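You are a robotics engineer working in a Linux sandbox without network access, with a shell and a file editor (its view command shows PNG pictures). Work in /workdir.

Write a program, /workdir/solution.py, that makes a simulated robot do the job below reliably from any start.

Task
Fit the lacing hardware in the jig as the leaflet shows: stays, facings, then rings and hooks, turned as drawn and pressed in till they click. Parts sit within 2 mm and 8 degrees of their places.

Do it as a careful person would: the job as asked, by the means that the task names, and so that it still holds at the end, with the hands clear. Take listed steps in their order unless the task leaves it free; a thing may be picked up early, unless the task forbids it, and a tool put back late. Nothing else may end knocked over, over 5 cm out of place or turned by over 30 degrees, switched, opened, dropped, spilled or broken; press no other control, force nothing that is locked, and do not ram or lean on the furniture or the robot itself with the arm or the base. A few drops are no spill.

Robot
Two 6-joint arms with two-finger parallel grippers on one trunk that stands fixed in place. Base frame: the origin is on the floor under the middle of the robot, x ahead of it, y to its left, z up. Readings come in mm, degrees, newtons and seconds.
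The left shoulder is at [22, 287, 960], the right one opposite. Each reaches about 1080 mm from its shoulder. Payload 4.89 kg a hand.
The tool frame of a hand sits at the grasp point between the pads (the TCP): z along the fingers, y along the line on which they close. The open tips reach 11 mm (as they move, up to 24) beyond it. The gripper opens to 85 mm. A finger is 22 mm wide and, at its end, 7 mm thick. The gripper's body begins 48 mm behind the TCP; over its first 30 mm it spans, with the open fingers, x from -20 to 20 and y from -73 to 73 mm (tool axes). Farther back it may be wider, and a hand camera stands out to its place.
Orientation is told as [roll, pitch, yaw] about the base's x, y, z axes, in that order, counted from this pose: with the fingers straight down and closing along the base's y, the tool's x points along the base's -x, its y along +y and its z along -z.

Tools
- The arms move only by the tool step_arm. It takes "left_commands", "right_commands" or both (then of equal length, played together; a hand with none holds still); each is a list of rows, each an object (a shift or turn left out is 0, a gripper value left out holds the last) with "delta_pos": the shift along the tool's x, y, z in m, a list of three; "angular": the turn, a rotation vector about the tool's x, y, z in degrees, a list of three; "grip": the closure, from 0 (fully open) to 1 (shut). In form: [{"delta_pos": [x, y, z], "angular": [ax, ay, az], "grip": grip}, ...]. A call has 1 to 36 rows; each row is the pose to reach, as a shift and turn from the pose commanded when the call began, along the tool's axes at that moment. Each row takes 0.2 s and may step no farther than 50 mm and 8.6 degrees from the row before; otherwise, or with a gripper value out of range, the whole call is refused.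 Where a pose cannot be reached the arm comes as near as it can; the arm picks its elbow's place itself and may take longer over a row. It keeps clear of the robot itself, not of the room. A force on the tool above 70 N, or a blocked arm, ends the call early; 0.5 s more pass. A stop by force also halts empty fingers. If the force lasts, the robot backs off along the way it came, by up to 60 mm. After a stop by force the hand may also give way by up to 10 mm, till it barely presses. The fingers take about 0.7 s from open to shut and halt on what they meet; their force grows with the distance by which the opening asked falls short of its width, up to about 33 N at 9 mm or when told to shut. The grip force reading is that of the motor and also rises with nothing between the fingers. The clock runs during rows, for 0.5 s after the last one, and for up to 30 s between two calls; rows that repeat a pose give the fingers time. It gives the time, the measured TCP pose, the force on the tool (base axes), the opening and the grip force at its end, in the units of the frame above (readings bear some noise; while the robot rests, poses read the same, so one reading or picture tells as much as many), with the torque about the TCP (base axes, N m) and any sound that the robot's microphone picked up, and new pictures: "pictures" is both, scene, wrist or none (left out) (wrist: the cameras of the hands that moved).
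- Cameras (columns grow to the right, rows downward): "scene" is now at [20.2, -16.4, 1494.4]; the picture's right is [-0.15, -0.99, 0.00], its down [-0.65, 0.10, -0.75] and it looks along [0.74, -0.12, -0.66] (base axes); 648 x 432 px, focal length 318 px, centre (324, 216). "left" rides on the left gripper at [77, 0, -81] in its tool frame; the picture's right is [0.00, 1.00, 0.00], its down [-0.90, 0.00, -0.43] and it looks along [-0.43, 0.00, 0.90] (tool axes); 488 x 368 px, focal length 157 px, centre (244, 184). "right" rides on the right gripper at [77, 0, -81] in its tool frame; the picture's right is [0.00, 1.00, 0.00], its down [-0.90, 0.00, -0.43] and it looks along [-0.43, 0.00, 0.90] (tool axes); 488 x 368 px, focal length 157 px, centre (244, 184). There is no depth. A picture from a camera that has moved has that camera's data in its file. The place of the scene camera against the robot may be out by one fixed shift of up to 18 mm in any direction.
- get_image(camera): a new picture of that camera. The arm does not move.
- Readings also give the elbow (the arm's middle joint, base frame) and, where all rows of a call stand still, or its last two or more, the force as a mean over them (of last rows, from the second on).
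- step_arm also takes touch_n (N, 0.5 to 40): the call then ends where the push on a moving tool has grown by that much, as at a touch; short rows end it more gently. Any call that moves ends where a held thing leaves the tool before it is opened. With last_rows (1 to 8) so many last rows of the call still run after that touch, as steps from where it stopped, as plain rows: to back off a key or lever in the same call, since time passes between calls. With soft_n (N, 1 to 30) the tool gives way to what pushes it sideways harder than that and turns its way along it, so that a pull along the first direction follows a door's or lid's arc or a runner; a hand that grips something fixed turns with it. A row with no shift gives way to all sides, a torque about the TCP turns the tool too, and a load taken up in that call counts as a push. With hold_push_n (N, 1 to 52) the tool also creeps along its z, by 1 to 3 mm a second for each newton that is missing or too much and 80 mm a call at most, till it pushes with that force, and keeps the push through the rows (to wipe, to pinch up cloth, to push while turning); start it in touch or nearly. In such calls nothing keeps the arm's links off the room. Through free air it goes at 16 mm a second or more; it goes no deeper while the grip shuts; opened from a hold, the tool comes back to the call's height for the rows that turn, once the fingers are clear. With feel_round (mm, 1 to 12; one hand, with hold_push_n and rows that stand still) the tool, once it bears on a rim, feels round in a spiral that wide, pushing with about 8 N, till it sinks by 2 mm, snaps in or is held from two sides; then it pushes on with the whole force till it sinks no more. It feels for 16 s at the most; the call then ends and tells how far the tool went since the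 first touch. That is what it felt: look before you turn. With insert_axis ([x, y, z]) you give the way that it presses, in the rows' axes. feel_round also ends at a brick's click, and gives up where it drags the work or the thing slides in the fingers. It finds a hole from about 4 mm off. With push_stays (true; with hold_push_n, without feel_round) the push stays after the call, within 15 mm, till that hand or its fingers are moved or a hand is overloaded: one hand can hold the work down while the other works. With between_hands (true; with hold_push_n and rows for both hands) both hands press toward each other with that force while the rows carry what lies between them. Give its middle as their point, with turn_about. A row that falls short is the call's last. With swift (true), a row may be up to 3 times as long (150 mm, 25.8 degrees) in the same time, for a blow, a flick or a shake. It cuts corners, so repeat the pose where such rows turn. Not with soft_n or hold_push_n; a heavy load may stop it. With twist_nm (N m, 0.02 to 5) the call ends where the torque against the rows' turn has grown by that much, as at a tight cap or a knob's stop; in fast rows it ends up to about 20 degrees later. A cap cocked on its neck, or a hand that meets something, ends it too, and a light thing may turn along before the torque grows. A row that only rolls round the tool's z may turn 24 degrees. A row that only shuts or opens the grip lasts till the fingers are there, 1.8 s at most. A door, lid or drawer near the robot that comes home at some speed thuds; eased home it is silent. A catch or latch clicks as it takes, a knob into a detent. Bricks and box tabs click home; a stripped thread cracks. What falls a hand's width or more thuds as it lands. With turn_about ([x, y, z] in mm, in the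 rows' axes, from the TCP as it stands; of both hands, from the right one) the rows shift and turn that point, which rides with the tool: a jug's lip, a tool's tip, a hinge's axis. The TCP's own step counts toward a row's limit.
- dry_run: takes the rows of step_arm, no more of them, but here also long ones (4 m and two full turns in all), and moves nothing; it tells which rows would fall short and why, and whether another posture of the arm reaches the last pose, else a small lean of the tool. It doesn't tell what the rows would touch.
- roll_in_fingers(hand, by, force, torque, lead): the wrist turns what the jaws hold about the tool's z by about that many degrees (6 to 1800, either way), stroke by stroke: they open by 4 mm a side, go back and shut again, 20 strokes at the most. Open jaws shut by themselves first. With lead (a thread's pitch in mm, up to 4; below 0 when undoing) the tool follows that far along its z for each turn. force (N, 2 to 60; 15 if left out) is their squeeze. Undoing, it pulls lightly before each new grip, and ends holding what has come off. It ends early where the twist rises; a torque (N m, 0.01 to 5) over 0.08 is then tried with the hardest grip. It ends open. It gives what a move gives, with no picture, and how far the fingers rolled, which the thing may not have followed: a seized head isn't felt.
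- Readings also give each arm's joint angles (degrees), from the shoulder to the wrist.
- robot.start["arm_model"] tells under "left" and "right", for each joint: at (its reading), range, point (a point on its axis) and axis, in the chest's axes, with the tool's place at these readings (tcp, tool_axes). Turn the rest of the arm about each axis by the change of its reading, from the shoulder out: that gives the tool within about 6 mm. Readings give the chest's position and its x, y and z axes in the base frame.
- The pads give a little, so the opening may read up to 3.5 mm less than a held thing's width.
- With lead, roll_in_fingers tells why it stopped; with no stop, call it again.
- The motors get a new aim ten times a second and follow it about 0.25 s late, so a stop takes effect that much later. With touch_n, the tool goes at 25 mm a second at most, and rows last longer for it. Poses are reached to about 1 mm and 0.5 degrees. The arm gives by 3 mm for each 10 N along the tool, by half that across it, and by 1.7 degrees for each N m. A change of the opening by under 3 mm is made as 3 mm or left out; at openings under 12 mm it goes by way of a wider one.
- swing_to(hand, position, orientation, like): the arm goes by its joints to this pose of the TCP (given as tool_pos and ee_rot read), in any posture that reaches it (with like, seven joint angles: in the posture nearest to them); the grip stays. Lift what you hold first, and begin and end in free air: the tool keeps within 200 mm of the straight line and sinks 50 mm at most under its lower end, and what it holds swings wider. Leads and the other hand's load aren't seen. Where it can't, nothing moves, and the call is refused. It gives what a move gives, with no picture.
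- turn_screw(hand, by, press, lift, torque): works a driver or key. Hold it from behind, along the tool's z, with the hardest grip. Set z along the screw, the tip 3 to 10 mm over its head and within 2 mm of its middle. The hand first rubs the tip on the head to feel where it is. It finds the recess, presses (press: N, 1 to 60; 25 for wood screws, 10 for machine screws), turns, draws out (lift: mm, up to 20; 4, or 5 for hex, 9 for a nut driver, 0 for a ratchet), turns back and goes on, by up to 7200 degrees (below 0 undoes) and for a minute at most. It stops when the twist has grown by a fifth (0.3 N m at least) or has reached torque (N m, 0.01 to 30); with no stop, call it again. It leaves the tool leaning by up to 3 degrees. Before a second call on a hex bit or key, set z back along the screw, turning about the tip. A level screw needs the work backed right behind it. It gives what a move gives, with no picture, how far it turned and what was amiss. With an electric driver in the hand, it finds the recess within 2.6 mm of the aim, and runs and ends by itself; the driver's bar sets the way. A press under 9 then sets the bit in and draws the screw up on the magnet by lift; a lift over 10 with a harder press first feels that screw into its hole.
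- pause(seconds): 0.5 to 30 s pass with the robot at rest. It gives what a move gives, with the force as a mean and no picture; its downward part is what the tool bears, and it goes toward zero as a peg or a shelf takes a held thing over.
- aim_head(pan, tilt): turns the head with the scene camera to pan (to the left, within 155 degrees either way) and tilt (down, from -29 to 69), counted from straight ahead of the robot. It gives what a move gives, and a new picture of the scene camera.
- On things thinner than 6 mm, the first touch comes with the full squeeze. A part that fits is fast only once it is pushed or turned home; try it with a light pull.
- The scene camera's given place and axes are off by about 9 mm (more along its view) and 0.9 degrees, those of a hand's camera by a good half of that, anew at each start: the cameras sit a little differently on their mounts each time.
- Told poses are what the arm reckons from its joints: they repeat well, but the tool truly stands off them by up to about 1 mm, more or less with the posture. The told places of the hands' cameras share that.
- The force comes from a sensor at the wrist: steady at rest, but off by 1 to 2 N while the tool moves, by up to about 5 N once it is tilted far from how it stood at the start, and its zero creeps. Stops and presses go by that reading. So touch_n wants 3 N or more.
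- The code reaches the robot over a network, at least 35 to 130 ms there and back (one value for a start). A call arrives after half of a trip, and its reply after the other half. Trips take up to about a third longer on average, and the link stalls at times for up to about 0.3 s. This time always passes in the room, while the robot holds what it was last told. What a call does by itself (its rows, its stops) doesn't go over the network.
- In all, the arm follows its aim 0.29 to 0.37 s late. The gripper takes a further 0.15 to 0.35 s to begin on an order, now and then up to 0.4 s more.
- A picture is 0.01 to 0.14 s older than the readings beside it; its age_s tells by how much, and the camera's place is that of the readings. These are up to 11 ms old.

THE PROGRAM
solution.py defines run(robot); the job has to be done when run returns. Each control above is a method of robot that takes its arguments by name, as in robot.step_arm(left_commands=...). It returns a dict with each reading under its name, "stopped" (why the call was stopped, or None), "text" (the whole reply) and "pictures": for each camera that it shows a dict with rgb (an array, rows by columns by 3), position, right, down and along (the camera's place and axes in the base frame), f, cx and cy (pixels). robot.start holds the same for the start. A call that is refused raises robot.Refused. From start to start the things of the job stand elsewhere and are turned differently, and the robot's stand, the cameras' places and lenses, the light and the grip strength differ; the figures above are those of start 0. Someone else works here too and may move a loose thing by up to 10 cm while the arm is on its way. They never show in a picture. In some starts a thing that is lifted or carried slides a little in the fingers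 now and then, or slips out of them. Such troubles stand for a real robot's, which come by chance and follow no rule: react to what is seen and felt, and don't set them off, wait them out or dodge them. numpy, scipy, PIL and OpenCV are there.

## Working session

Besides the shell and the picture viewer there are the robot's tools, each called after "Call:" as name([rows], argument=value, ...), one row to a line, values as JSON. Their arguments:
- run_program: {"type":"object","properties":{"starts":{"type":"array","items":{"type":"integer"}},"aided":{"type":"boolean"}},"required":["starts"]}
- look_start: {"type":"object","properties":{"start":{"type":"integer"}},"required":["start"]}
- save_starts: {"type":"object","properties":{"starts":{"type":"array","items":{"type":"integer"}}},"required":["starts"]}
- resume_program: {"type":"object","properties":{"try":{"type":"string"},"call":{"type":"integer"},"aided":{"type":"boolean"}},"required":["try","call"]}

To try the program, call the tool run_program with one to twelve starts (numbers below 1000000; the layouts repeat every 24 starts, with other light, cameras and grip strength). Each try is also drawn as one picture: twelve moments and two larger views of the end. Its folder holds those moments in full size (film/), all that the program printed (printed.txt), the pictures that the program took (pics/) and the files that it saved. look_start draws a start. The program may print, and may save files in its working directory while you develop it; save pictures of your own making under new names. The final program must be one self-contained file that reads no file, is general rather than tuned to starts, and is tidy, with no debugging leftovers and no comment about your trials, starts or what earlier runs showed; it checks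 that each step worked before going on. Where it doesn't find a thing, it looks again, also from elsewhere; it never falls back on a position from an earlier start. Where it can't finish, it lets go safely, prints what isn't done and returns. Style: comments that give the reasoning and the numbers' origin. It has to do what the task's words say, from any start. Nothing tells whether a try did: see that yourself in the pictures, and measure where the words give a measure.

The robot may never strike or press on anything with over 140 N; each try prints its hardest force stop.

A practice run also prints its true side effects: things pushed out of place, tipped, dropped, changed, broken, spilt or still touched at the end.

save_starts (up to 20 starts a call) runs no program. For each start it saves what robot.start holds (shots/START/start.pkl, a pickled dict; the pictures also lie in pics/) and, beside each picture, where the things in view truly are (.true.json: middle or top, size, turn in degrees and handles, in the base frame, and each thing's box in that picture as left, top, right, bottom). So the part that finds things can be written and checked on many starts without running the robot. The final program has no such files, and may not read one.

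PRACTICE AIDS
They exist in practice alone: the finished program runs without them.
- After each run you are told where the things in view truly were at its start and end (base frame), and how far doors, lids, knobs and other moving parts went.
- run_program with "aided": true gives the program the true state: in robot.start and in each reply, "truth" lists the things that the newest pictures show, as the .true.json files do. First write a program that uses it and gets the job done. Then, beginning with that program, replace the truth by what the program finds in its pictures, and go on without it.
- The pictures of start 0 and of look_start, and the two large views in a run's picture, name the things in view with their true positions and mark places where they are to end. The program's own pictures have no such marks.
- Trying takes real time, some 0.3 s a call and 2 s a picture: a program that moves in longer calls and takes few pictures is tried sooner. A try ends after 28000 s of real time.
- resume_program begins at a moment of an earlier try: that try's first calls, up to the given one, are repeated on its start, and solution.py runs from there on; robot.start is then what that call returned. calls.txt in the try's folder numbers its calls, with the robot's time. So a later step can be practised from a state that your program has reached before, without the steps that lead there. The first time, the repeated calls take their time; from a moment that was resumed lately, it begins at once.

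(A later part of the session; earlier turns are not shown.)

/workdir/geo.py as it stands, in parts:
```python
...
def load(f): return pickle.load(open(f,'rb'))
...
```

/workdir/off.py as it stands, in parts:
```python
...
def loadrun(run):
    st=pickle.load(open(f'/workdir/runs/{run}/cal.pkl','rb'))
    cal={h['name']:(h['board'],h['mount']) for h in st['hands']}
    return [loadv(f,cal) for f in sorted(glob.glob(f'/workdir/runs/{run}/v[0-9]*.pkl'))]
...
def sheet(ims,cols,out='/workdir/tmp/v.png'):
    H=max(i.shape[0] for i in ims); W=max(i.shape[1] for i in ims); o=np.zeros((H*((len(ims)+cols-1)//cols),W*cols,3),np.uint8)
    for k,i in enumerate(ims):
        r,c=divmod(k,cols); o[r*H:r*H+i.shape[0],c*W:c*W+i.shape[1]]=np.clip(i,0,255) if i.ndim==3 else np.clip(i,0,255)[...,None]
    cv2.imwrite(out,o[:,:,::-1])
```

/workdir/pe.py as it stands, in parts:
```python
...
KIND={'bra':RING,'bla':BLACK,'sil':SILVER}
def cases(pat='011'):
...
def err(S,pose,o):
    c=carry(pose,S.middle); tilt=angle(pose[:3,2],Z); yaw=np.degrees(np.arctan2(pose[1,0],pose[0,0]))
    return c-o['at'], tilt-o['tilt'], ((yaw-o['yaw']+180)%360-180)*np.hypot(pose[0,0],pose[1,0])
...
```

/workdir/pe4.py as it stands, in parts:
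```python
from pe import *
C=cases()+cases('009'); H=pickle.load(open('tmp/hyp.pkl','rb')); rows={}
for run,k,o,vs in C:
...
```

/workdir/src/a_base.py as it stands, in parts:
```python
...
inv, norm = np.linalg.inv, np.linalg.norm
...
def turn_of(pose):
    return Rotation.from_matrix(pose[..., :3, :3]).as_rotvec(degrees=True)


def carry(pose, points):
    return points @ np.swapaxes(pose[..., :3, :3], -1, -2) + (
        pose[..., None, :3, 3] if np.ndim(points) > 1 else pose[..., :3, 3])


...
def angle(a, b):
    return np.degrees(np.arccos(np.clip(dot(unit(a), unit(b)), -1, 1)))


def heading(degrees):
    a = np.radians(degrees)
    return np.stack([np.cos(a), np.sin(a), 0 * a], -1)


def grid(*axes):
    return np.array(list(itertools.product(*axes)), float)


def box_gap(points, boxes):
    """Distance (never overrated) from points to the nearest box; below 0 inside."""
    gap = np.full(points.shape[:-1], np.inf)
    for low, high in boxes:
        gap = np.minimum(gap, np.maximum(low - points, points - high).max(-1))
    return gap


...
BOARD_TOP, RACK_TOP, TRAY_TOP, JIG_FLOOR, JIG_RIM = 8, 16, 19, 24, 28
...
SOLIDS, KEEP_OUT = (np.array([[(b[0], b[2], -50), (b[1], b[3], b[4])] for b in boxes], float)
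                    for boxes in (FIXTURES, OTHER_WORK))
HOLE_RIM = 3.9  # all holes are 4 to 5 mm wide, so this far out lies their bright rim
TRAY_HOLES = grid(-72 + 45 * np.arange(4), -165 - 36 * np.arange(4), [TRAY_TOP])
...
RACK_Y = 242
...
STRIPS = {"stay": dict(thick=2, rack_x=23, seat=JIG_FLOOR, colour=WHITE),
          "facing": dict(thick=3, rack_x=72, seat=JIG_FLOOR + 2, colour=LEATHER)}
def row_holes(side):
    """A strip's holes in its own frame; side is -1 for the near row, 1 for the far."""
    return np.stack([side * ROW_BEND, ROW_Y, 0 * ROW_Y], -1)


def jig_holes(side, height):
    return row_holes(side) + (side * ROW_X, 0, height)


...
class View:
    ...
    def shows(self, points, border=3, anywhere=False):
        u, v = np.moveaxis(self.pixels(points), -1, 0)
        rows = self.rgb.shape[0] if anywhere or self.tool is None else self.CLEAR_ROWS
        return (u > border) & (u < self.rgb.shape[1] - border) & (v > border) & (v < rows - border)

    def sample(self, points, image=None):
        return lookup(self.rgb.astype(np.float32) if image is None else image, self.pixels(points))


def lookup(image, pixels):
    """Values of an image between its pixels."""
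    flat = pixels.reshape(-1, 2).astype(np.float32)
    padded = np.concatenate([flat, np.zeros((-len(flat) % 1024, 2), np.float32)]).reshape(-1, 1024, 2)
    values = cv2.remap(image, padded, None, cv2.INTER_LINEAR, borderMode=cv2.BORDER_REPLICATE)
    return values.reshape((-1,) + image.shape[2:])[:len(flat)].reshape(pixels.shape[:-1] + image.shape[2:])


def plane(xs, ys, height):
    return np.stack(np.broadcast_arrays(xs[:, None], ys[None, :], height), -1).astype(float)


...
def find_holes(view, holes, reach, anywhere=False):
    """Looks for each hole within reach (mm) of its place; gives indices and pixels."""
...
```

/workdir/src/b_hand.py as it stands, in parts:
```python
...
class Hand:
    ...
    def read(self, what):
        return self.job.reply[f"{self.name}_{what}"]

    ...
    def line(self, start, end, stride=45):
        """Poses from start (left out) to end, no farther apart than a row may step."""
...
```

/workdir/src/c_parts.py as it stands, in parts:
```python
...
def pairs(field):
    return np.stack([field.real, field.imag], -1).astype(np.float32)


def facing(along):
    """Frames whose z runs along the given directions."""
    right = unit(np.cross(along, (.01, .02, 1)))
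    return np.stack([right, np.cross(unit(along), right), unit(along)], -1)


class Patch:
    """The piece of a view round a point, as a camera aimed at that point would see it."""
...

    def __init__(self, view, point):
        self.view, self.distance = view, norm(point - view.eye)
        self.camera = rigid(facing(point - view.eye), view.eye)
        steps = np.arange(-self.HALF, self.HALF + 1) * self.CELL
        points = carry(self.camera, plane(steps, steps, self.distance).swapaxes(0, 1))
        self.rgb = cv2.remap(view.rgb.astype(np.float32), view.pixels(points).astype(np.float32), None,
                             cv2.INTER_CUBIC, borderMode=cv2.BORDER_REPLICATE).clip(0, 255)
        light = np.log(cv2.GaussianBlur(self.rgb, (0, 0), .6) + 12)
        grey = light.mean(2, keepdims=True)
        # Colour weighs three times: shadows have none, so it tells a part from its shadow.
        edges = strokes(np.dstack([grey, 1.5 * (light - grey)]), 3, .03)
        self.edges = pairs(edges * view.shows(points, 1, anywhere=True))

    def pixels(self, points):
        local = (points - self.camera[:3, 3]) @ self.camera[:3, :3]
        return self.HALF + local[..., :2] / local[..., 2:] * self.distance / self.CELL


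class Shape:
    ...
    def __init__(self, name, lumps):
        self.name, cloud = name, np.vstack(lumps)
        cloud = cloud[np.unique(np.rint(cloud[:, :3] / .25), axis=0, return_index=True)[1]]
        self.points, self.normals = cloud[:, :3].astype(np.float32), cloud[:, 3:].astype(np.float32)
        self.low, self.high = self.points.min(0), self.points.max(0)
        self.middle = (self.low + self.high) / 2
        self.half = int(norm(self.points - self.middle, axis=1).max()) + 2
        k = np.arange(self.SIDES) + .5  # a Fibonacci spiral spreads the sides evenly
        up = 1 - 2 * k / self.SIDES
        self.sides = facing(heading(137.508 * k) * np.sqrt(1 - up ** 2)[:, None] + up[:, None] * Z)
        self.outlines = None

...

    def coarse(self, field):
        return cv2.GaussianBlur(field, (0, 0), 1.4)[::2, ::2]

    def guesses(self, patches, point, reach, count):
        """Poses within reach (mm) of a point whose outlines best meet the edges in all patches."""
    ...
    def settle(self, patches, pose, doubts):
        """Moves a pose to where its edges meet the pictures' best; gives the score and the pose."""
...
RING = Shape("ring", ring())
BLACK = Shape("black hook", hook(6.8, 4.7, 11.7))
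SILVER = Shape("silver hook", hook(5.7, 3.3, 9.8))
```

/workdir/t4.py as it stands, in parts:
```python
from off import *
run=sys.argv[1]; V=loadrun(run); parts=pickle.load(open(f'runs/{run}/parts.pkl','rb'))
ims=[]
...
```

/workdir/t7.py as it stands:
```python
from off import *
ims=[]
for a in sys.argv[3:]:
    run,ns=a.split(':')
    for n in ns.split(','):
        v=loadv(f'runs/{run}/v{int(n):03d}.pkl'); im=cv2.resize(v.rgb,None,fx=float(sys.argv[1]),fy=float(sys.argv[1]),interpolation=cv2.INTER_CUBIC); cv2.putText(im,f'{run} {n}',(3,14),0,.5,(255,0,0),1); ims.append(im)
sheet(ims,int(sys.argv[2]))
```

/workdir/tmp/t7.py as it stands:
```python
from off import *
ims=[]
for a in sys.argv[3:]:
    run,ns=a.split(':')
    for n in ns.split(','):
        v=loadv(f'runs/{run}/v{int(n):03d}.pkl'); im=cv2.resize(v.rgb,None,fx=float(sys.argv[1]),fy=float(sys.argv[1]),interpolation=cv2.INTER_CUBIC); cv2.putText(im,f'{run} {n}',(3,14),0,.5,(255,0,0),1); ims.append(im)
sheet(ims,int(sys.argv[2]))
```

View /workdir/tmp/v.png

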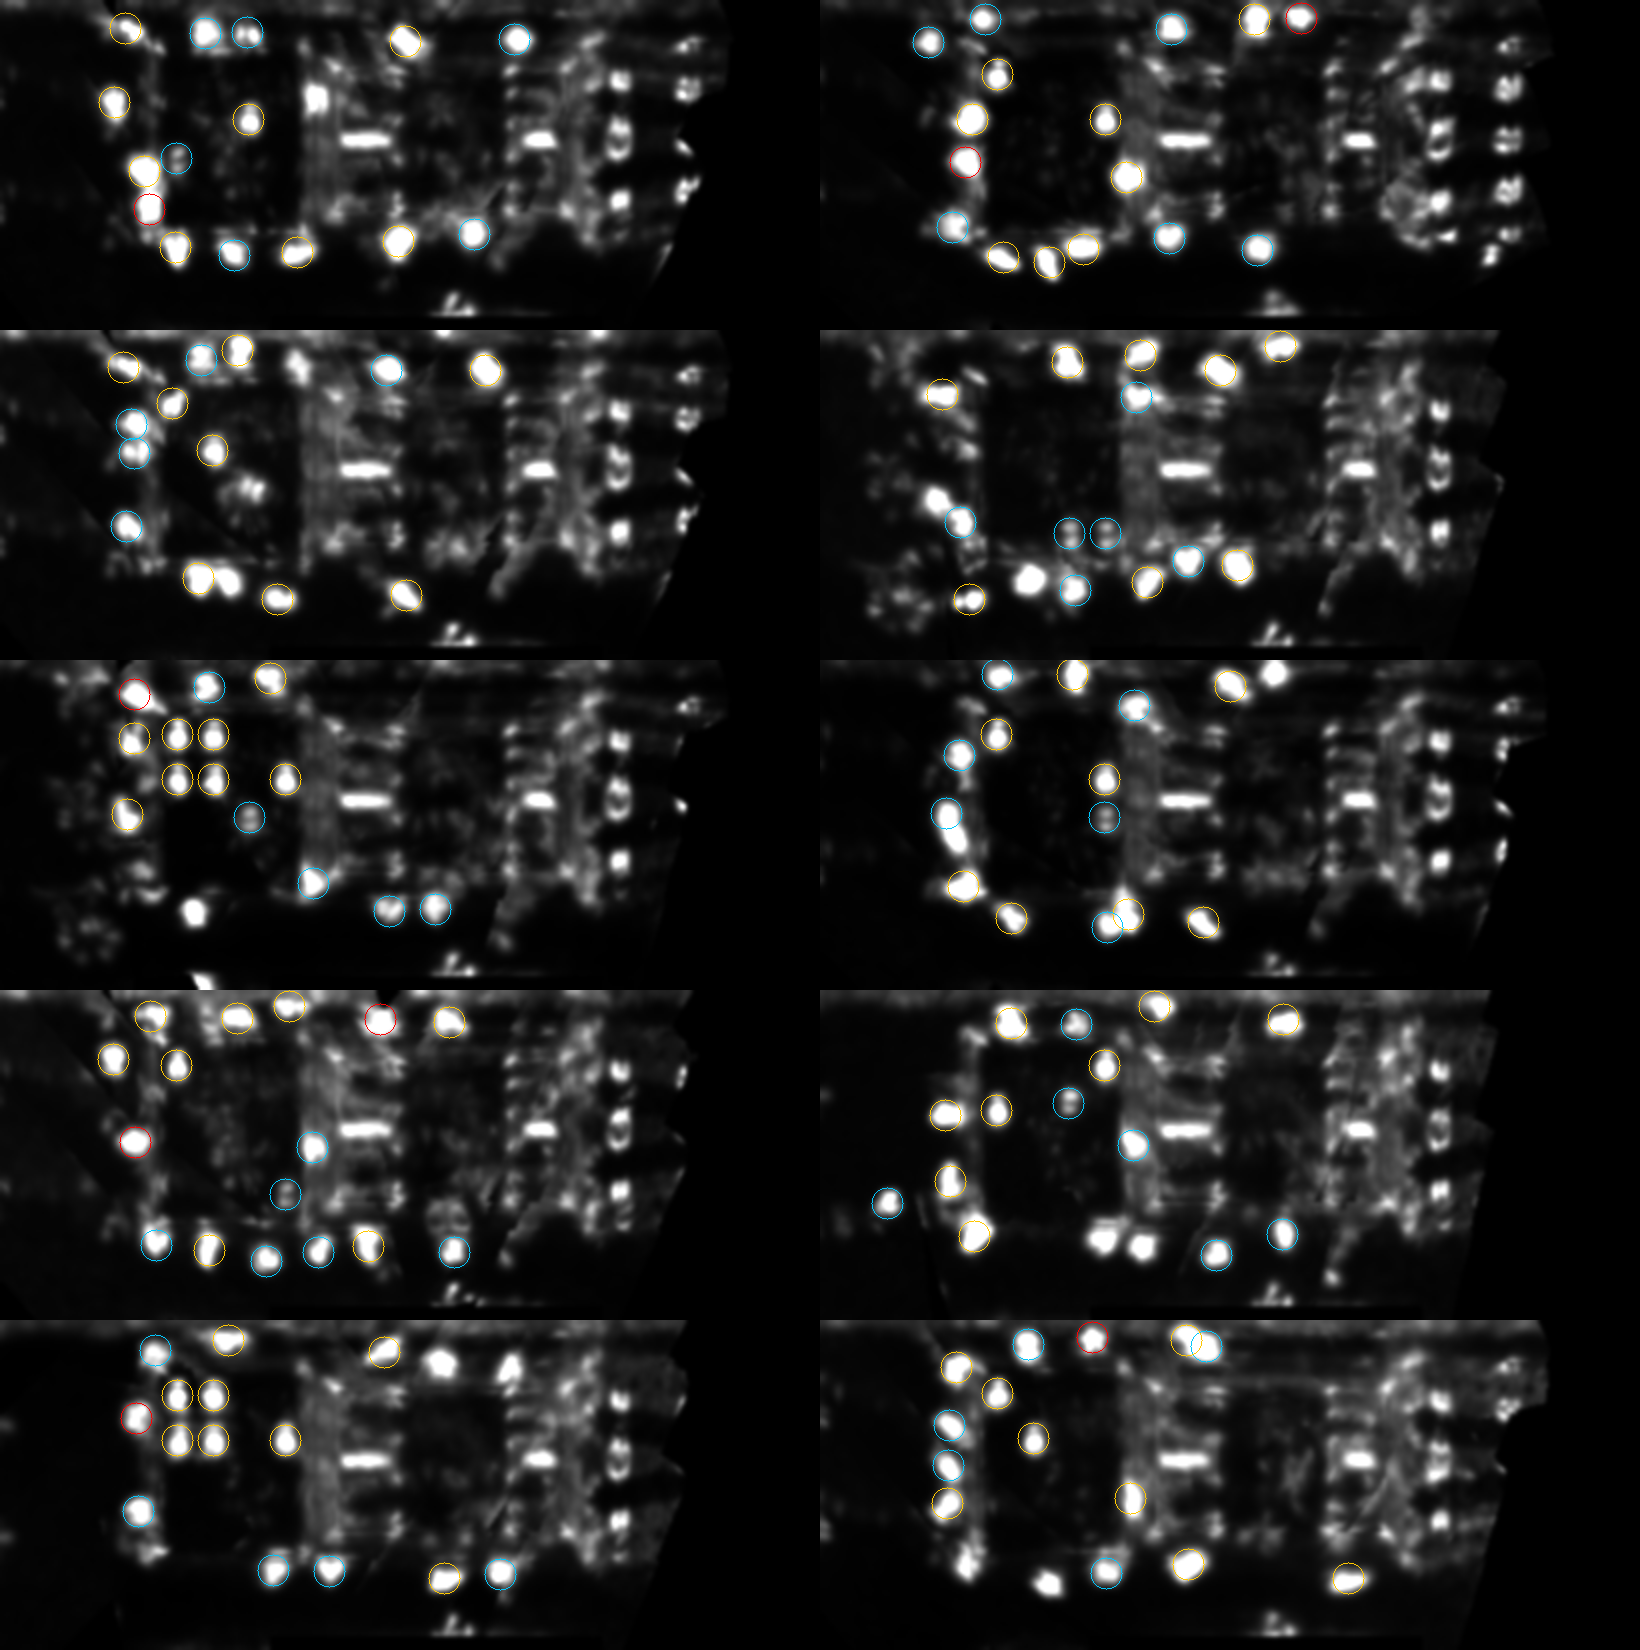

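```bash
cd /workdir && python3 - <<'E'
s=open('src/c_parts.py').read()
s=s.replace("""    def __init__(self, view, point):
        self.view, self.distance = view, norm(point - view.eye)""","""    def __init__(self, view, point, neighbours=()):
        self.distance = norm(point - view.eye)""")
s=s.replace("""        self.edges = pairs(edges * view.shows(points, 1, anywhere=True))
""","""        taken = np.zeros(edges.shape, np.uint8)  # edges that a known neighbour accounts for
        for other in neighbours:
            u, v = np.rint(self.pixels(carry(other.pose, other.shape.points))).clip(0, 2 * self.HALF).astype(int).T
            taken[v, u] = 1
        self.edges = pairs(edges * view.shows(points, 1, anywhere=True) * (1 - cv2.dilate(taken, None)))
""")
s=s.replace("""        self.middle = (self.low""","""        self.sparse = self.points[np.unique(np.rint(self.points / 1.3), axis=0, return_index=True)[1]]
        self.middle = (self.low""")
s=s.replace("""    def coarse(self, field):""","""    def colour(self, pose, patches):
        \"\"\"How yellow the part is at a pose, and how light against its surroundings.\"\"\"
        seen = [(lookup(patch.rgb, patch.pixels(carry(pose, self.sparse * .85))), np.percentile(patch.rgb, 80))
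                for patch in patches]
        return np.mean([(np.median(yellow(rgb)), np.median(rgb) / around) for rgb, around in seen], 0)

    def coarse(self, field):""")
s=s.replace("""def facing(along):""","""def yellow(rgb):
    return (rgb[..., 1] - rgb[..., 2]) / (rgb[..., 1] + 5)


def facing(along):""")
open('src/c_parts.py','w').write(s)
E
cat > src/d_find.py <<'E'


class Part:
    def __init__(self, shape, pose):
        self.shape, self.pose, self.troubles = shape, pose, 0

    @property
    def middle(self):
        return carry(self.pose, self.shape.middle)

    @property
    def points(self):
        return carry(self.pose, self.shape.sparse)


def surface(points):
    """The height of the fixtures under each point."""
    inside = ((points[..., None, :2] > SOLIDS[:, 0, :2]) & (points[..., None, :2] < SOLIDS[:, 1, :2])).all(-1)
    return (inside * SOLIDS[:, 1, 2]).max(-1)


def clarity(view, points, border=6):
    """From 0 to 1, how well a view shows points: from near by, and from above."""
    sight = view.eye - points
    return (view.shows(points, border) * np.clip((58 - angle(sight, Z)) / 25, 0, 1)
            * np.clip((260 - norm(sight, axis=-1)) / 140, 0, 1))


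def busy_map(views, holes):
    """Spots over the bench, and how much the views show edges of mixed directions there.

    The fixtures' edges are straight and shadows are soft, so this singles out small parts.
    """
    spots = plane(np.arange(-140, 200, 2.), np.arange(-500, 370, 2.), 0)
    spots[..., 2] = surface(spots) + 6
    total, weight = 0, 1e-3
    for view in views:
        light = np.log(cv2.GaussianBlur(view.rgb.astype(np.float32), (0, 0), .7) + 12)
        twice = ((cv2.Sobel(light, -1, 1, 0) + 1j * cv2.Sobel(light, -1, 0, 1)) ** 2).mean(2)
        edges = pairs(twice / (abs(twice) + .16))
        for hole in holes[find_holes(view, holes, 2)[0]]:
            rim = view.pixels(hole + HOLE_RIM * heading(np.arange(0, 360, 30)))
            cv2.fillConvexPoly(edges, np.rint(rim).astype(np.int32), 0)
        busy = cv2.GaussianBlur(norm(edges, axis=2), (0, 0), 5) - norm(cv2.GaussianBlur(edges, (0, 0), 5), axis=2)
        clear = clarity(view, spots)
        total, weight = total + clear * view.sample(spots, busy), weight + clear
    return spots, total / weight * (weight > .15)


def best_views(views, point, count):
    """The clearest views of a point, from different sides."""
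    worth, chosen = np.array([clarity(view, point, 15) for view in views]), []
    while len(chosen) < count and worth.max() > .05:
        chosen.append(views[worth.argmax()])
        worth *= [min(angle(view.eye - point, chosen[-1].eye - point) / 35, 1) for view in views]
    return chosen


def recognise(views, point, others, shapes, reach, count):
    """The part near a point: its score, its lead over other turns of it, and the part."""
    neighbours = [other for other in others if norm(other.middle - point) < 50]
    patches = [Patch(view, point, neighbours) for view in views]
    best = 0, 1, None
    for shape in shapes:
        fits = sorted((shape.settle(patches, pose, [1.5]) for pose in shape.guesses(patches, point, reach, count)),
                      key=lambda fit: -fit[0])
        fits = sorted((shape.settle(patches, pose, [1, .5]) for _, pose in fits[:count // 2]), key=lambda fit: -fit[0])
        score, pose = fits[0]
        rivals = [rival for rival, other in fits if norm(turn_of(inv(pose) @ other)) > 30]
        tint, light = shape.colour(pose, patches)
        LOG.append((shape.name, score, tint, light, pose))
        if score > best[0] and (tint > .3) == (shape is RING):
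            best = score, score / max(rivals + [1]), Part(shape, pose)
    return best
LOG = []
E
cat > sv.py <<'E'
from pe import *
holes=np.vstack([TRAY_HOLES]+[jig_holes(s,JIG_FLOOR) for s in (-1,1)]+[row_holes(s)+(s*S['rack_x'],RACK_Y,RACK_TOP+S['thick']) for s in (-1,1) for S in STRIPS.values()])
poses=pickle.load(open('tmp/hyp.pkl','rb'))
for run in sys.argv[1:]:
    parts=pickle.load(open(f'runs/{run}/parts.pkl','rb')); V=[v for v in loadrun(run) if v.tag in('survey','cal')]
    spots,b=busy_map(V,holes); b=cv2.GaussianBlur(b,(0,0),1); found=[]; print(run)
    for n in range(30):
        p=spots.reshape(-1,3)[b.argmax()]; s=b.max(); vs=best_views(V,p,3); LOG.clear(); t0=time.time()
        sc,lead,part=recognise(vs,p,found,[RING,SILVER,BLACK],11,4) if vs else (0,0,None)
        q=part.middle if part else p
        o=min(parts.values(),key=lambda o:norm(o['at']-q)); d=norm(o['at']-q)
        print(f"{p[:2]} {s:.2f} nv{len(vs)}",' '.join(f'{l[0][:3]} {l[1]:4.1f} y{l[2]:5.2f} l{l[3]:.2f} g{box_gap(carry(l[4],KIND[l[0][:3].replace("rin","bra")].sparse),SOLIDS).min():4.1f}|' for l in LOG),part and part.shape.name[:3],(o['name'][:3],round(d,1),round(err(part.shape,part.pose,o)[1])) if d<12 and part else '',flush=True)
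        if part and sc>{RING:20,SILVER:12,BLACK:17}[part.shape]:
            found.append(part); b[cKDTree(part.points[:,:2]).query(spots[...,:2],distance_upper_bound=8)[0]<8]=0
        b[norm(spots-p,axis=-1)<(4 if part in found else 12)]=0
E
export OMP_NUM_THREADS=1 OPENBLAS_NUM_THREADS=1; (python3 sv.py 011_start2 > tmp/a.txt 2>&1 &) ; time python3 sv.py 011_start4; sleep 5; cat tmp/a.txt
```

```text
011_start4
[ -70. -272.] 0.64 nv3 rin 31.4 y 0.58 l0.46 g-8.8| sil 17.3 y 0.62 l0.48 g-6.8| bla 12.8 y 0.34 l0.48 g-7.6| rin ('bra', np.float64(0.8), 1)
[ -24. -164.] 0.63 nv3 rin 33.0 y 0.62 l0.46 g-8.4| sil 20.5 y 0.66 l0.45 g-8.7| bla 14.7 y 0.65 l0.46 g-9.4| rin ('bra', np.float64(1.0), 4)
[  88. -312.] 0.63 nv2 rin 27.6 y 0.60 l0.35 g 0.5| sil 17.8 y 0.64 l0.34 g-0.7| bla 14.8 y 0.34 l0.34 g-9.2| rin ('bra', np.float64(1.3), -1)
[  34. -316.] 0.62 nv3 rin 14.3 y 0.01 l0.18 g-11.0| sil 17.6 y 0.01 l0.16 g-0.2| bla 27.4 y 0.01 l0.16 g 0.1| bla 
[-128. -192.] 0.62 nv3 rin 28.1 y 0.62 l0.35 g 0.0| sil 14.5 y 0.65 l0.37 g-3.9| bla 10.9 y 0.44 l0.34 g-6.5| rin ('bra', np.float64(1.6), 2)
[-122.  -44.] 0.60 nv1 rin 27.4 y 0.55 l0.44 g-6.2| sil 13.1 y 0.55 l0.44 g-9.6| bla 13.5 y 0.50 l0.50 g-13.0| rin ('bra', np.float64(5.3), 1)
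[118. -74.] 0.57 nv3 rin 25.7 y 0.51 l0.43 g 0.2| sil 12.1 y 0.46 l0.42 g-2.4| bla 10.3 y 0.48 l0.43 g-7.3| rin ('bra', np.float64(1.3), 0)
[-128.    6.] 0.57 nv2 rin 11.0 y-0.03 l0.31 g-8.8| sil 17.5 y-0.02 l0.29 g-1.7| bla 24.1 y-0.03 l0.29 g 0.3| bla 
[  12. -322.] 0.56 nv3 rin  8.8 y 0.00 l0.61 g-0.6| sil 16.6 y-0.00 l0.43 g 0.1| bla  9.5 y-0.00 l0.44 g-8.1| sil ('sil', np.float64(0.3), 1)
[ 120. -140.] 0.56 nv3 rin 26.1 y 0.47 l0.44 g-0.5| sil 11.6 y 0.43 l0.49 g-2.5| bla 10.7 y 0.22 l0.52 g-4.0| rin ('bra', np.float64(1.5), 1)
[-124. -274.] 0.53 nv2 rin 12.1 y 0.00 l0.65 g-9.6| sil 19.8 y 0.00 l0.71 g 0.5| bla 17.0 y 0.00 l0.70 g-3.4| sil ('sil', np.float64(1.7), 1)
[ -42. -310.] 0.53 nv3 rin 14.4 y 0.06 l0.39 g-0.1| sil 18.5 y 0.07 l0.42 g 0.7| bla 13.6 y 0.04 l0.44 g 1.0| sil ('sil', np.float64(1.3), 1)
[ -94. -136.] 0.52 nv3 rin 12.3 y 0.05 l0.63 g-9.5| sil 18.5 y 0.03 l0.59 g-0.5| bla 15.8 y 0.03 l0.60 g-2.4| sil ('sil', np.float64(0.8), 2)
[ 126. -158.] 0.49 nv3 rin 10.1 y-0.00 l0.65 g-14.8| sil 17.6 y 0.00 l0.61 g 0.8| bla 14.3 y 0.00 l0.60 g-3.2| sil ('sil', np.float64(1.7), 0)
[ 0. 86.] 0.48 nv3 rin 12.5 y 0.00 l0.85 g-9.6| sil 13.6 y 0.00 l0.87 g-12.3| bla  9.7 y-0.03 l0.38 g-9.1| sil 
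[  0. -88.] 0.47 nv3 rin  9.5 y 0.01 l0.70 g-5.5| sil  9.4 y-0.00 l0.58 g 5.2| bla 10.1 y-0.01 l0.41 g 6.7| bla 
[   0. -100.] 0.47 nv3 rin  8.1 y 0.09 l0.51 g-0.9| sil  8.8 y 0.01 l0.62 g-0.8| bla  6.9 y-0.02 l0.37 g-7.8| sil 
[ 60. 168.] 0.42 nv3 rin 12.1 y 0.23 l0.52 g-3.7| sil 12.4 y 0.21 l0.35 g-1.0| bla 12.4 y 0.23 l0.52 g-3.1| sil 
[ 112. -262.] 0.42 nv3 rin 24.8 y 0.52 l0.66 g 0.3| sil 18.9 y 0.56 l0.66 g-2.5| bla 17.5 y 0.53 l0.64 g-4.3| rin ('bra', np.float64(1.7), -3)
[ -6. 232.] 0.39 nv1 rin 14.3 y 0.28 l0.25 g-6.9| sil 17.5 y 0.25 l0.57 g-7.2| bla 13.5 y 0.25 l0.39 g-13.9| sil 
[  4. 232.] 0.39 nv1 rin  9.8 y 0.28 l0.28 g-3.9| sil 11.1 y 0.24 l0.54 g-6.6| bla 11.7 y 0.24 l0.52 g-8.0| bla 
[ 58. 174.] 0.38 nv2 rin 12.0 y 0.20 l0.52 g-5.5| sil 12.0 y 0.20 l0.50 g-4.0| bla 14.6 y 0.20 l0.46 g-3.6| bla 
[  14. -164.] 0.37 nv3 rin  9.4 y 0.02 l0.71 g-13.3| sil 19.6 y 0.01 l0.67 g-8.9| bla 12.9 y 0.01 l0.69 g-8.6| sil ('sil', np.float64(1.5), 1)
[  0. -76.] 0.37 nv3 rin  8.3 y 0.01 l0.70 g-9.0| sil  9.2 y 0.01 l0.71 g-11.4| bla  9.5 y 0.01 l0.64 g-9.8| bla 
[-58. 166.] 0.37 nv3 rin 13.6 y 0.24 l0.38 g-2.1| sil 11.8 y 0.24 l0.34 g 0.8| bla 10.5 y 0.24 l0.47 g-3.5| sil 
[ 44. 232.] 0.35 nv1 rin 13.0 y 0.25 l0.30 g-10.8| sil 13.8 y 0.23 l0.38 g-9.7| bla 15.5 y 0.23 l0.38 g-11.2| bla 
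[-12. 174.] 0.35 nv3 rin 11.4 y 0.25 l0.71 g-4.0| sil 10.6 y 0.25 l0.52 g-5.1| bla  9.7 y 0.24 l0.52 g-12.1| sil 
[  92. -148.] 0.33 nv3 rin  9.9 y 0.17 l0.62 g-4.3| sil  8.5 y 0.05 l0.82 g-7.3| bla  9.6 y 0.05 l0.81 g-12.1| bla 
[-46. 232.] 0.33 nv1 rin 14.4 y 0.26 l0.31 g-5.7| sil 13.6 y 0.23 l0.53 g-5.2| bla 13.6 y 0.24 l0.41 g-6.7| bla 
[-94. 232.] 0.33 nv2 rin 10.9 y 0.24 l0.52 g-4.0| sil  8.0 y 0.22 l0.56 g 2.7| bla  8.0 y-0.02 l0.90 g 1.3| bla 
011_start2
[ 184. -258.] 0.65 nv1 rin 13.0 y 0.01 l0.47 g-1.9| sil 17.5 y 0.01 l0.45 g 5.8| bla 14.9 y 0.01 l0.50 g-1.4| sil 
[ -68. -272.] 0.64 nv1 rin 28.4 y 0.58 l0.53 g-3.7| sil 21.7 y 0.61 l0.62 g-5.3| bla 18.5 y 0.51 l0.61 g 7.2| rin ('bra', np.float64(6.6), 25)
[-102. -312.] 0.62 nv1 rin 16.2 y 0.01 l0.31 g-15.7| sil 21.9 y 0.02 l0.26 g-4.4| bla 32.2 y 0.02 l0.26 g-5.8| bla ('bla', np.float64(6.7), 7)
[ -24. -164.] 0.61 nv3 rin 30.4 y 0.63 l0.44 g-8.3| sil 18.8 y 0.67 l0.46 g-9.0| bla 12.7 y 0.45 l0.50 g-8.6| rin ('bra', np.float64(0.5), 10)
[ -24. -272.] 0.61 nv2 rin 30.2 y 0.58 l0.52 g-8.0| sil 18.9 y 0.64 l0.52 g-8.6| bla 15.9 y 0.62 l0.48 g-12.0| rin ('bra', np.float64(0.8), 6)
[ 114. -256.] 0.61 nv2 rin 11.2 y 0.02 l0.26 g-7.5| sil 17.0 y 0.03 l0.28 g 1.1| bla 22.0 y 0.03 l0.25 g 0.9| bla 
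[ -54. -320.] 0.60 nv1 rin 27.1 y 0.52 l0.47 g-0.8| sil 13.8 y 0.01 l0.74 g-0.3| bla 12.4 y 0.21 l0.64 g-7.6| rin ('bra', np.float64(1.5), 1)
[ -70. -236.] 0.55 nv3 rin 29.3 y 0.56 l0.56 g-8.5| sil 17.7 y 0.59 l0.57 g-7.2| bla 15.0 y 0.56 l0.60 g-14.5| rin ('bra', np.float64(0.4), 2)
[ -24. -236.] 0.54 nv2 rin 28.8 y 0.58 l0.48 g-8.4| sil 15.7 y 0.60 l0.53 g-8.5| bla 13.9 y 0.33 l0.55 g-6.4| rin ('bra', np.float64(0.4), 2)
[  84. -136.] 0.53 nv3 rin 14.0 y 0.09 l0.50 g-0.5| sil 19.9 y 0.06 l0.54 g-1.7| bla 17.2 y 0.06 l0.57 g-3.3| sil ('sil', np.float64(0.9), 0)
[ 190. -262.] 0.53 nv1 rin 12.4 y-0.00 l0.20 g-1.5| sil 10.0 y-0.01 l0.18 g 1.6| bla 11.7 y-0.00 l0.23 g 0.3| bla 
[  20. -320.] 0.52 nv3 rin 26.5 y 0.52 l0.46 g-0.3| sil 11.0 y 0.42 l0.47 g-8.1| bla 10.4 y 0.44 l0.64 g-5.7| rin ('bra', np.float64(0.5), 2)
[-120. -246.] 0.50 nv2 rin 11.2 y 0.16 l0.36 g-5.0| sil 16.1 y 0.01 l0.53 g-1.0| bla 13.4 y 0.01 l0.54 g-4.7| sil ('sil', np.float64(1.0), 4)
[ 0. 86.] 0.48 nv3 rin 12.3 y 0.04 l0.91 g-8.6| sil 12.3 y 0.04 l0.95 g-11.6| bla  9.8 y 0.01 l0.40 g-9.7| sil 
[-126. -178.] 0.47 nv3 rin 29.9 y 0.62 l0.58 g 0.8| sil 23.0 y 0.65 l0.58 g-2.0| bla 16.3 y 0.63 l0.56 g-4.4| rin ('bra', np.float64(1.1), -1)
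[   0. -100.] 0.46 nv3 rin  7.8 y 0.01 l0.45 g-10.7| sil  7.7 y 0.03 l0.76 g-11.4| bla  7.8 y 0.00 l0.43 g-6.9| bla 
[  0. -88.] 0.44 nv3 rin  9.6 y 0.03 l0.81 g-8.6| sil  9.8 y 0.02 l0.61 g 6.4| bla 11.4 y 0.00 l0.42 g 6.9| bla 
[ 60. 166.] 0.43 nv3 rin 14.2 y 0.24 l0.41 g-2.6| sil 13.9 y 0.24 l0.37 g-0.0| bla 13.7 y 0.26 l0.54 g-4.0| sil 
[ -6. 232.] 0.42 nv1 rin 14.5 y 0.31 l0.24 g-7.6| sil 14.4 y 0.28 l0.36 g-10.1| bla 14.1 y 0.28 l0.37 g-10.3| rin 
[  0. -76.] 0.41 nv3 rin  9.4 y 0.03 l0.79 g-9.6| sil 11.3 y 0.03 l0.90 g-11.4| bla  9.0 y 0.03 l0.66 g-9.6| sil 
[104. -18.] 0.40 nv3 rin 12.0 y 0.01 l0.82 g-5.3| sil 17.8 y 0.01 l0.82 g 0.5| bla 15.1 y 0.01 l0.81 g-2.1| sil ('sil', np.float64(0.5), 3)
[ 60. 172.] 0.40 nv3 rin 10.9 y 0.26 l0.49 g-3.9| sil 10.6 y 0.26 l0.46 g 1.1| bla 12.3 y 0.25 l0.46 g 0.4| bla 
[  6. 232.] 0.38 nv1 rin 14.1 y 0.30 l0.29 g-3.8| sil 15.5 y 0.29 l0.35 g-4.8| bla 15.8 y 0.28 l0.38 g-6.2| bla 
[-58. 164.] 0.37 nv3 rin 14.5 y 0.26 l0.41 g-2.4| sil 13.7 y 0.27 l0.38 g 0.3| bla 11.0 y 0.22 l0.47 g-4.1| sil 
[ -96. -298.] 0.36 nv1 rin 13.7 y 0.28 l0.56 g-6.4| sil 12.3 y 0.30 l0.63 g-7.0| bla  8.2 y 0.28 l0.66 g-10.1| sil 
[172.  18.] 0.36 nv1 rin 10.9 y 0.01 l0.91 g-9.6| sil 10.6 y 0.01 l0.85 g 1.6| bla 10.9 y 0.01 l0.89 g-0.9| bla 
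[108. -54.] 0.36 nv3 rin 11.9 y 0.01 l0.75 g-1.5| sil 17.3 y 0.01 l0.75 g-0.3| bla 13.2 y 0.01 l0.75 g-2.7| sil ('sil', np.float64(0.5), -7)
[  12. -200.] 0.36 nv3 rin  7.8 y 0.05 l0.81 g-2.8| sil 17.4 y 0.02 l0.67 g-8.2| bla 11.4 y 0.02 l0.73 g-9.2| sil ('sil', np.float64(0.9), 2)
[-14. 164.] 0.36 nv3 rin 12.6 y 0.32 l0.55 g-8.9| sil 10.3 y 0.29 l0.60 g-7.1| bla  8.8 y 0.28 l0.54 g-3.8| rin 
[-56. 172.] 0.33 nv3 rin 13.1 y 0.28 l0.35 g 0.5| sil 13.2 y 0.29 l0.31 g 0.6| bla 10.9 y 0.28 l0.32 g 0.4| sil 
real	0m55.950s
user	0m53.818s
sys	0m1.728s
```

```bash
cd /workdir && python3 t7.py 2 2 011_start2:26,27,21,28; python3 - <<'E'
from pe import *
H=pickle.load(open('tmp/hyp.pkl','rb'))
for run,k,o,vs in cases()+cases('009'):
    S=KIND[o['name'][:3]]; T=H[run,k][0][1]
    if S is not RING and o['tilt']>2: print(run[4:],S.name[:3],o['tilt'],o['at'].round(),T[2,:3], end=' | ')
E
python3 - <<'E'
import pickle,glob
d=pickle.load(open(sorted(glob.glob('/workdir/shots/*/start.pkl'))[0],'rb'))
for j in d['arm_model']['right']['joints'] if 'joints' in d['arm_model']['right'] else [d['arm_model']['right']]: print(j)
E
```

```text
start0 sil 113 [-106. -245.    7.] [ 0.92 -0.03 -0.4 ] | start0 sil 52 [-107. -203.    7.] [0.8  0.05 0.6 ] | start0 sil 108 [94. 25. 14.] [ 0.94  0.06 -0.33] | start0 sil 112 [ 116. -215.    9.] [ 0.06  0.92 -0.39] | start0 bla 102 [  70. -300.   15.] [ 0.97  0.07 -0.23] | start0 sil 108 [-101.   64.   14.] [ 0.95  0.   -0.32] | start1 sil 108 [-111.  -99.    6.] [-0.95  0.05 -0.32] | start1 sil 90 [-120. -285.    8.] [-0.05 -1.   -0.03] | start1 sil 108 [  98. -101.   14.] [ 0.95  0.03 -0.3 ] | start1 sil 180 [  88. -318.    9.] [ 0.01 -0.   -1.  ] | start1 sil 108 [110. -13.   6.] [ 0.95 -0.06 -0.3 ] | start1 sil 108 [ -97. -342.    6.] [-0.94 -0.02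 -0.35] | start1 bla 90 [-122.   31.    8.] [-0.02 -1.    0.01] | start1 bla 97 [  23. -305.   15.] [ 0.99  0.05 -0.11] | start10 sil 180 [-110. -248.    9.] [-0.02  0.01 -1.  ] | start10 sil 180 [ -17. -315.    9.] [ 0.06 -0.03 -1.  ] | start10 sil 108 [-100.  -63.   14.] [ 0.95  0.03 -0.32] | start10 sil 108 [  56. -323.    6.] [-0.94  0.08 -0.34] | start10 sil 108 [ -46. -318.    6.] [ 0.95 -0.03 -0.3 ] | start11 sil 104 [ 91. -82.  13.] [ 0.96  0.09 -0.27] | start11 sil 121 [  53. -309.    7.] [ 0.83  0.02 -0.56] | start11 sil 108 [ 120. -195.    5.] [-0.94  0.03 -0.34] | start11 sil 85 [ -73. -133.   14.] [0.97 0.21 0.1 ] | start2 sil 176 [109. -15.  10.] [ 0.01 -0.08 -1.  ] | start2 sil 180 [111. -61.   9.] [ 0.1  -0.09 -0.99] | start2 sil 108 [-112. -241.    6.] [-0.95 -0.05 -0.3 ] | start2 sil 95 [  84. -137.   14.] [ 0.99  0.05 -0.13] | start2 bla 95 [-105. -316.    7.] [ 0.99  0.   -0.13] | start4 sil 48 [  14. -323.    6.] [-0.   -0.75  0.66] | start4 sil 108 [-125. -272.    5.] [-0.94 -0.01 -0.34] | start4 sil 108 [ -95. -135.   13.] [ 0.94  0.04 -0.34] | start4 sil 108 [ 127. -162.    5.] [-0.94  0.04 -0.34] | start4 sil 118 [ -44. -310.    7.] [ 0.88  0.   -0.48] | start5 sil 108 [123.   4.   6.] [-0.94 -0.12 -0.32] | start5 sil 108 [ 115. -294.    6.] [ 0.95  0.16 -0.26] | start5 sil 48 [ 122. -132.    7.] [ 0.01 -0.79  0.61] | start5 sil 108 [  17. -138.   14.] [ 0.92 -0.09 -0.38] | start5 sil 108 [ 131. -184.    6.] [-0.95  0.03 -0.31] | start5 bla 52 [-110.  -69.    7.] [0.77 0.21 0.6 ] | start5 bla 90 [  12. -315.    9.] [ 0.01 -1.   -0.01] | start6 sil 94 [104.  13.  10.] [-0.   -1.   -0.03] | start6 sil 91 [  15. -136.   15.] [ 1.   -0.   -0.07] | start6 sil 178 [-105. -193.   11.] [-0.12 -0.03 -0.99] | start6 sil 108 [125. -53.   7.] [-0.93 -0.18 -0.32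] | start6 sil 108 [  74. -382.    7.] [-0.94 -0.01 -0.33] | start7 sil 108 [ 110. -176.    6.] [ 0.94 -0.02 -0.35] | start7 sil 112 [-110. -295.    9.] [-0.11  0.92 -0.38] | start7 sil 108 [ 111. -120.    6.] [ 0.94  0.1  -0.34] | start7 sil 116 [  51. -311.    7.] [ 0.88  0.04 -0.47] | start7 sil 108 [114.  51.   6.] [ 0.93  0.05 -0.36] | start7 bla 180 [ -42. -314.   10.] [-0.03 -0.03 -1.  ] | start9 sil 90 [-114.  -63.    8.] [-0.   -1.   -0.01] | start9 sil 48 [-115. -241.    7.] [ 0.03 -0.77  0.64] | start9 sil 48 [   6. -322.    7.] [ 0.02 -0.77  0.64] | start9 sil 108 [ 113. -164.    6.] [ 0.92  0.01 -0.39] | start9 sil 48 [ -34. -321.    7.] [ 0.   -0.77  0.64] | start9 bla 102 [-123. -177.    7.] [ 0.98 -0.04 -0.19] | start3 sil 92 [  -8. -135.   14.] [ 1.   -0.   -0.07] | start3 sil 108 [  23. -333.    5.] [-0.94  0.02 -0.33] | start3 sil 108 [ 117. -177.    6.] [ 0.93 -0.36 -0.11] | start3 sil 90 [ 115. -129.    8.] [ 0.03 -1.    0.  ] | start3 sil 108 [  28. -138.   14.] [ 0.94 -0.1  -0.33] | start3 sil 108 [ -58. -328.    5.] [-0.93 -0.02 -0.36] | start8 sil 117 [-104. -218.    7.] [ 0.88 -0.05 -0.46] | start8 sil 108 [ -12. -362.    5.] [-0.95  0.02 -0.32] | start8 sil 82 [  41. -132.   15.] [ 0.99 -0.08  0.12] | start8 sil 178 [105. 132.  11.] [-0.02  0.04 -1.  ] | start8 sil 114 [ 107. -183.    7.] [-0.85 -0.11 -0.51] | {'at': [-17.25, -2.21, 0.0, 96.76, 94.6, 89.99, -17.31], 'range': [[-170.0, 170.0], [-95.0, 112.0], [0.0, 0.0], [2.0, 164.0], [-66.0, 273.0], [-170.0, 170.0], [-175.0, 175.0]], 'point': [[60.0, -420.0, 0.0], [100.9, -288.2, 0.0], [100.9, -288.2, 0.0], [46.5, -408.5, 424.7], [419.6, -524.4, 393.5], [457.3, -403.1, 393.5], [552.9, -432.7, 293.6]], 'axis': [[0.0, 0.0, 1.0], [0.2966, 0.955, 0.0], [0.0, 0.0, 0.0], [0.2966, 0.955, 0.0], [-0.2966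, -0.955, 0.0], [-0.955, 0.2966, -0.0007], [0.0007, -0.0001, -1.0]], 'slides': [False, False, False, False, False, False, False], 'tcp': [553.0, -432.7, 151.6], 'tool_axes': [[-1.0, -0.0011, -0.0007], [-0.0011, 1.0, -0.0001], [0.0007, -0.0001, -1.0]]}
```

View /workdir/tmp/v.png

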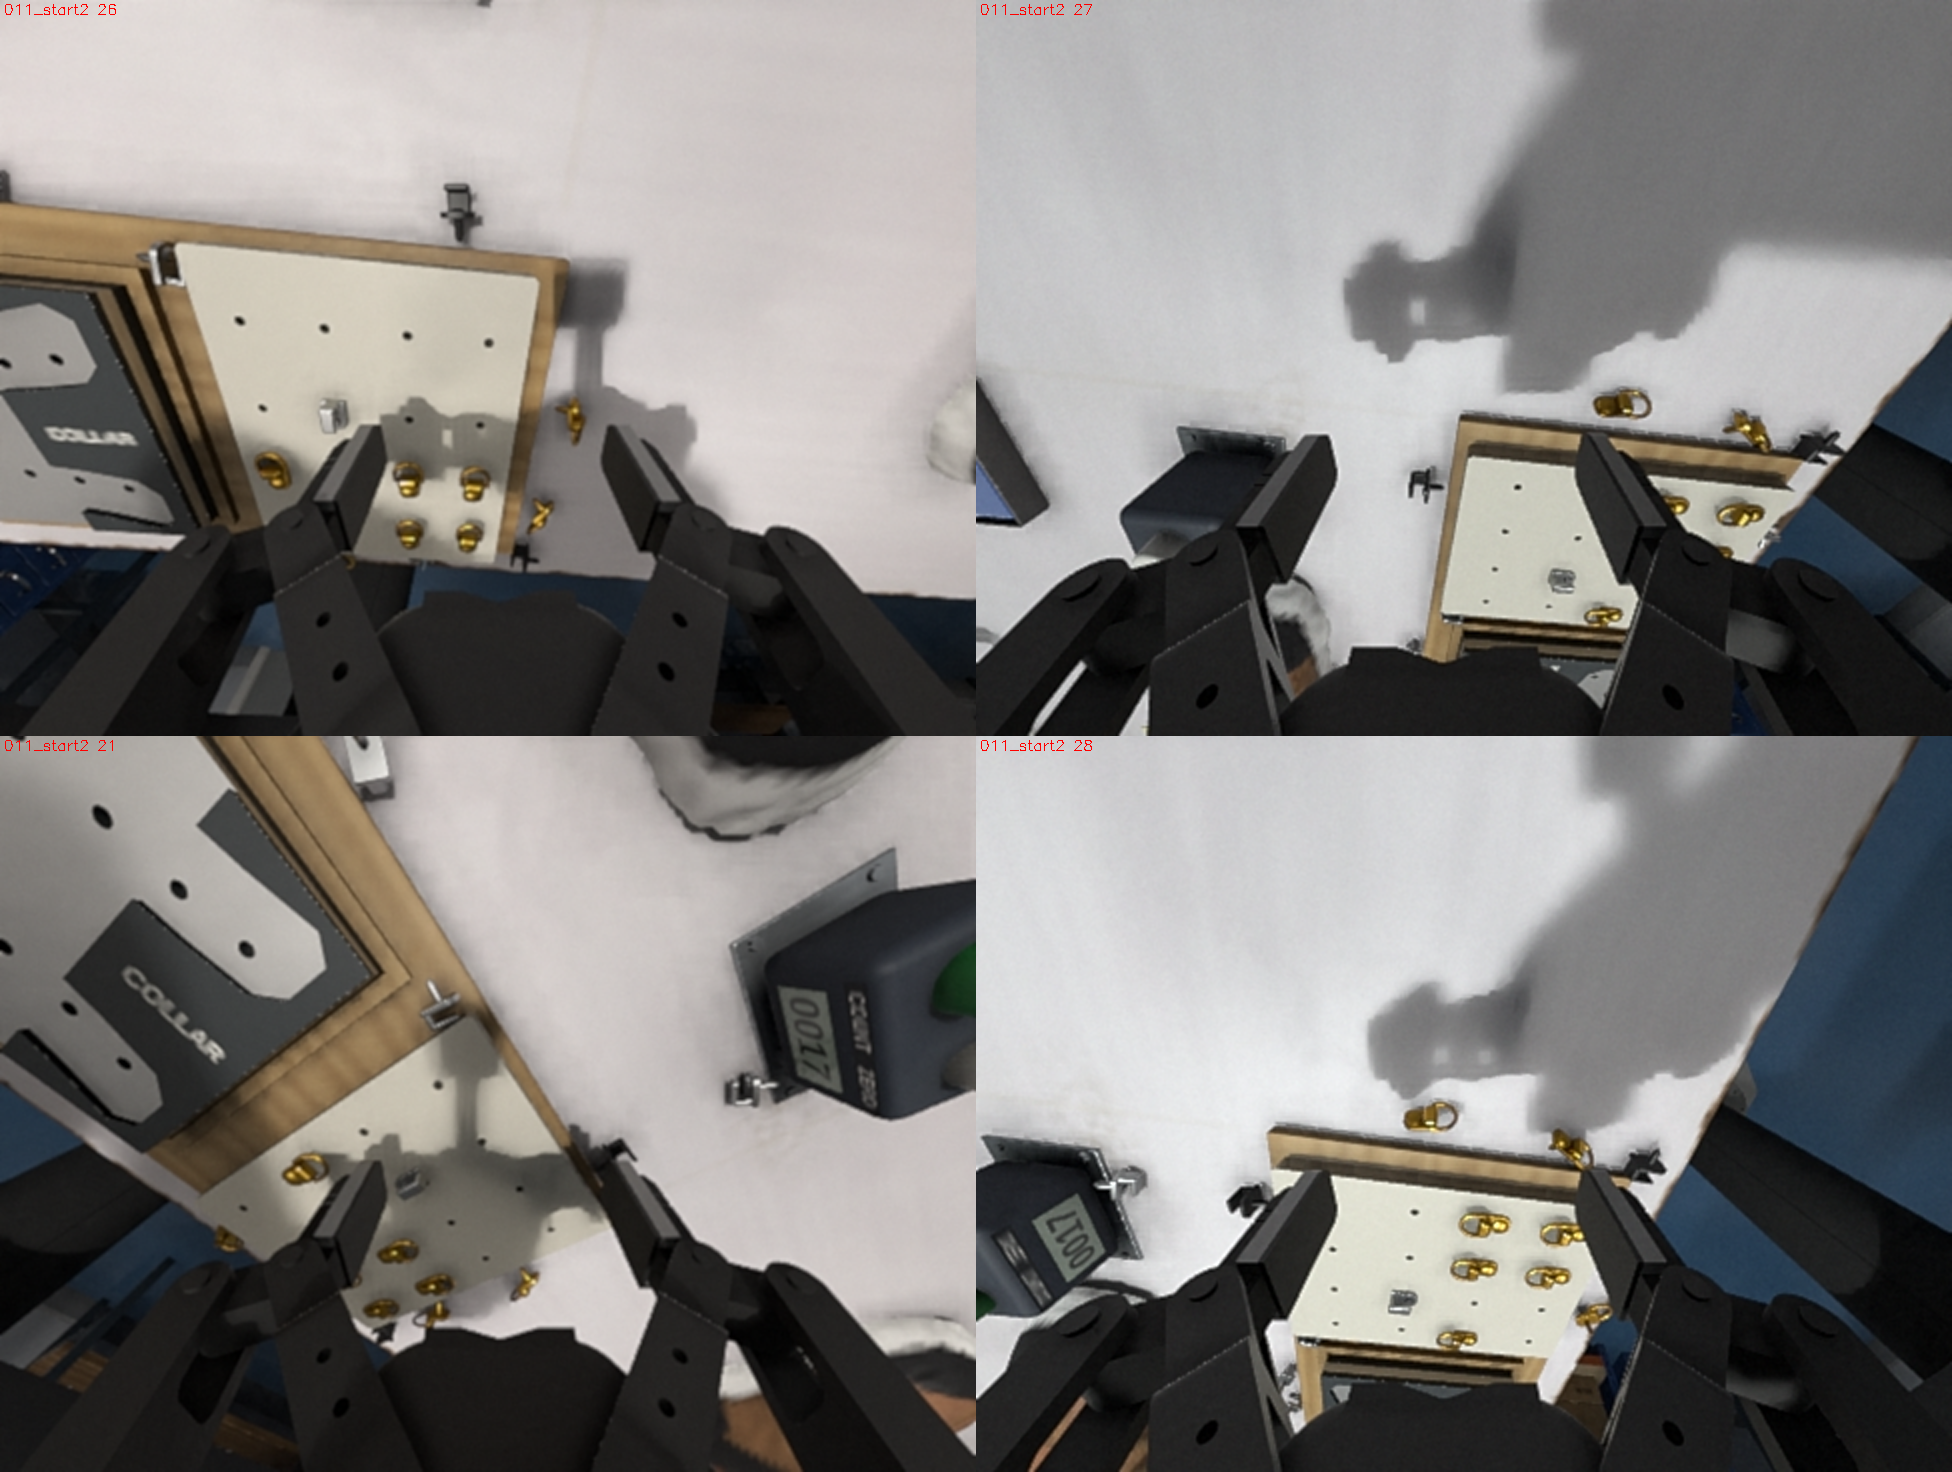

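```bash
cd /workdir && python3 - <<'E'
import json,glob,numpy as np
J={0:(732,-120),1:(832,30),2:(682,80),3:(682,-70),4:(732,-20),5:(732,-70),6:(782,80),7:(732,-20),8:(832,80),9:(832,-120),10:(682,-70),11:(732,30)}
D={}
for f in glob.glob('shots/*/pics/*.true.json'):
    s=int(f.split('/')[1].replace('start',''))
    if s%24 not in J: continue
    d=json.load(open(f)); d=d if isinstance(d,list) else d.get('things',d)
    for o in d:
        if any(k in o['name'] for k in ('lace ring','hook','stay','facing')): continue
        c=o.get('centre') or o.get('top')
        if c is None: continue
        D.setdefault(o['name'],set()).add((round(c[0]-J[s%24][0]),round(c[1]-J[s%24][1]),round(c[2]-760),tuple(o.get('size') or ()),o.get('yaw')))
for k,v in D.items(): print(k,sorted(v)[:4],len(v))
E
grep -h -o "[a-z ]*count[a-z ]*[^;]*;" runs/0*/printed.txt | head -3
python3 - <<'E'
from off import *
import os
ims=[]
for run,ns in (('011_start2',(21,28)),('011_start0',(26,27)),('011_start5',(21,26,27,28))):
    V={v.n:v for v in loadrun(run)}
    for n in ns:
        v=V[n]; im=cv2.resize(v.rgb,None,fx=2,fy=2,interpolation=cv2.INTER_CUBIC)
        for (x0,x1,y0,y1,z0,z1),col in (((186,260,-275,-205,0,3),(255,0,0)),((192,254,-270,-210,0,48),(0,255,0))):
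            c=grid((x0,x1),(y0,y1),(z0,z1)); p=(v.pixels(c)+.5)*2-.5
            for i in range(8):
                for j in range(i):
                    if (c[i]!=c[j]).sum()==1: cv2.line(im,tuple(p[i].astype(int)),tuple(p[j].astype(int)),col,1)
        ims.append(im[:600])
sheet(ims[:6],2)
E
```

```text
setting jig [(0, 0, 18, (230.0, 144.0, 20.0), -90.0)] 1
hardware kit board [(0, 25, 9, (660.0, 200.0, 19.0), -90.0)] 1
boot tongue [(141, -585, 109, (), None)] 1
boot upper [(138, -584, 67, (295.0, 119.0, 134.0), -2.0)] 1
```

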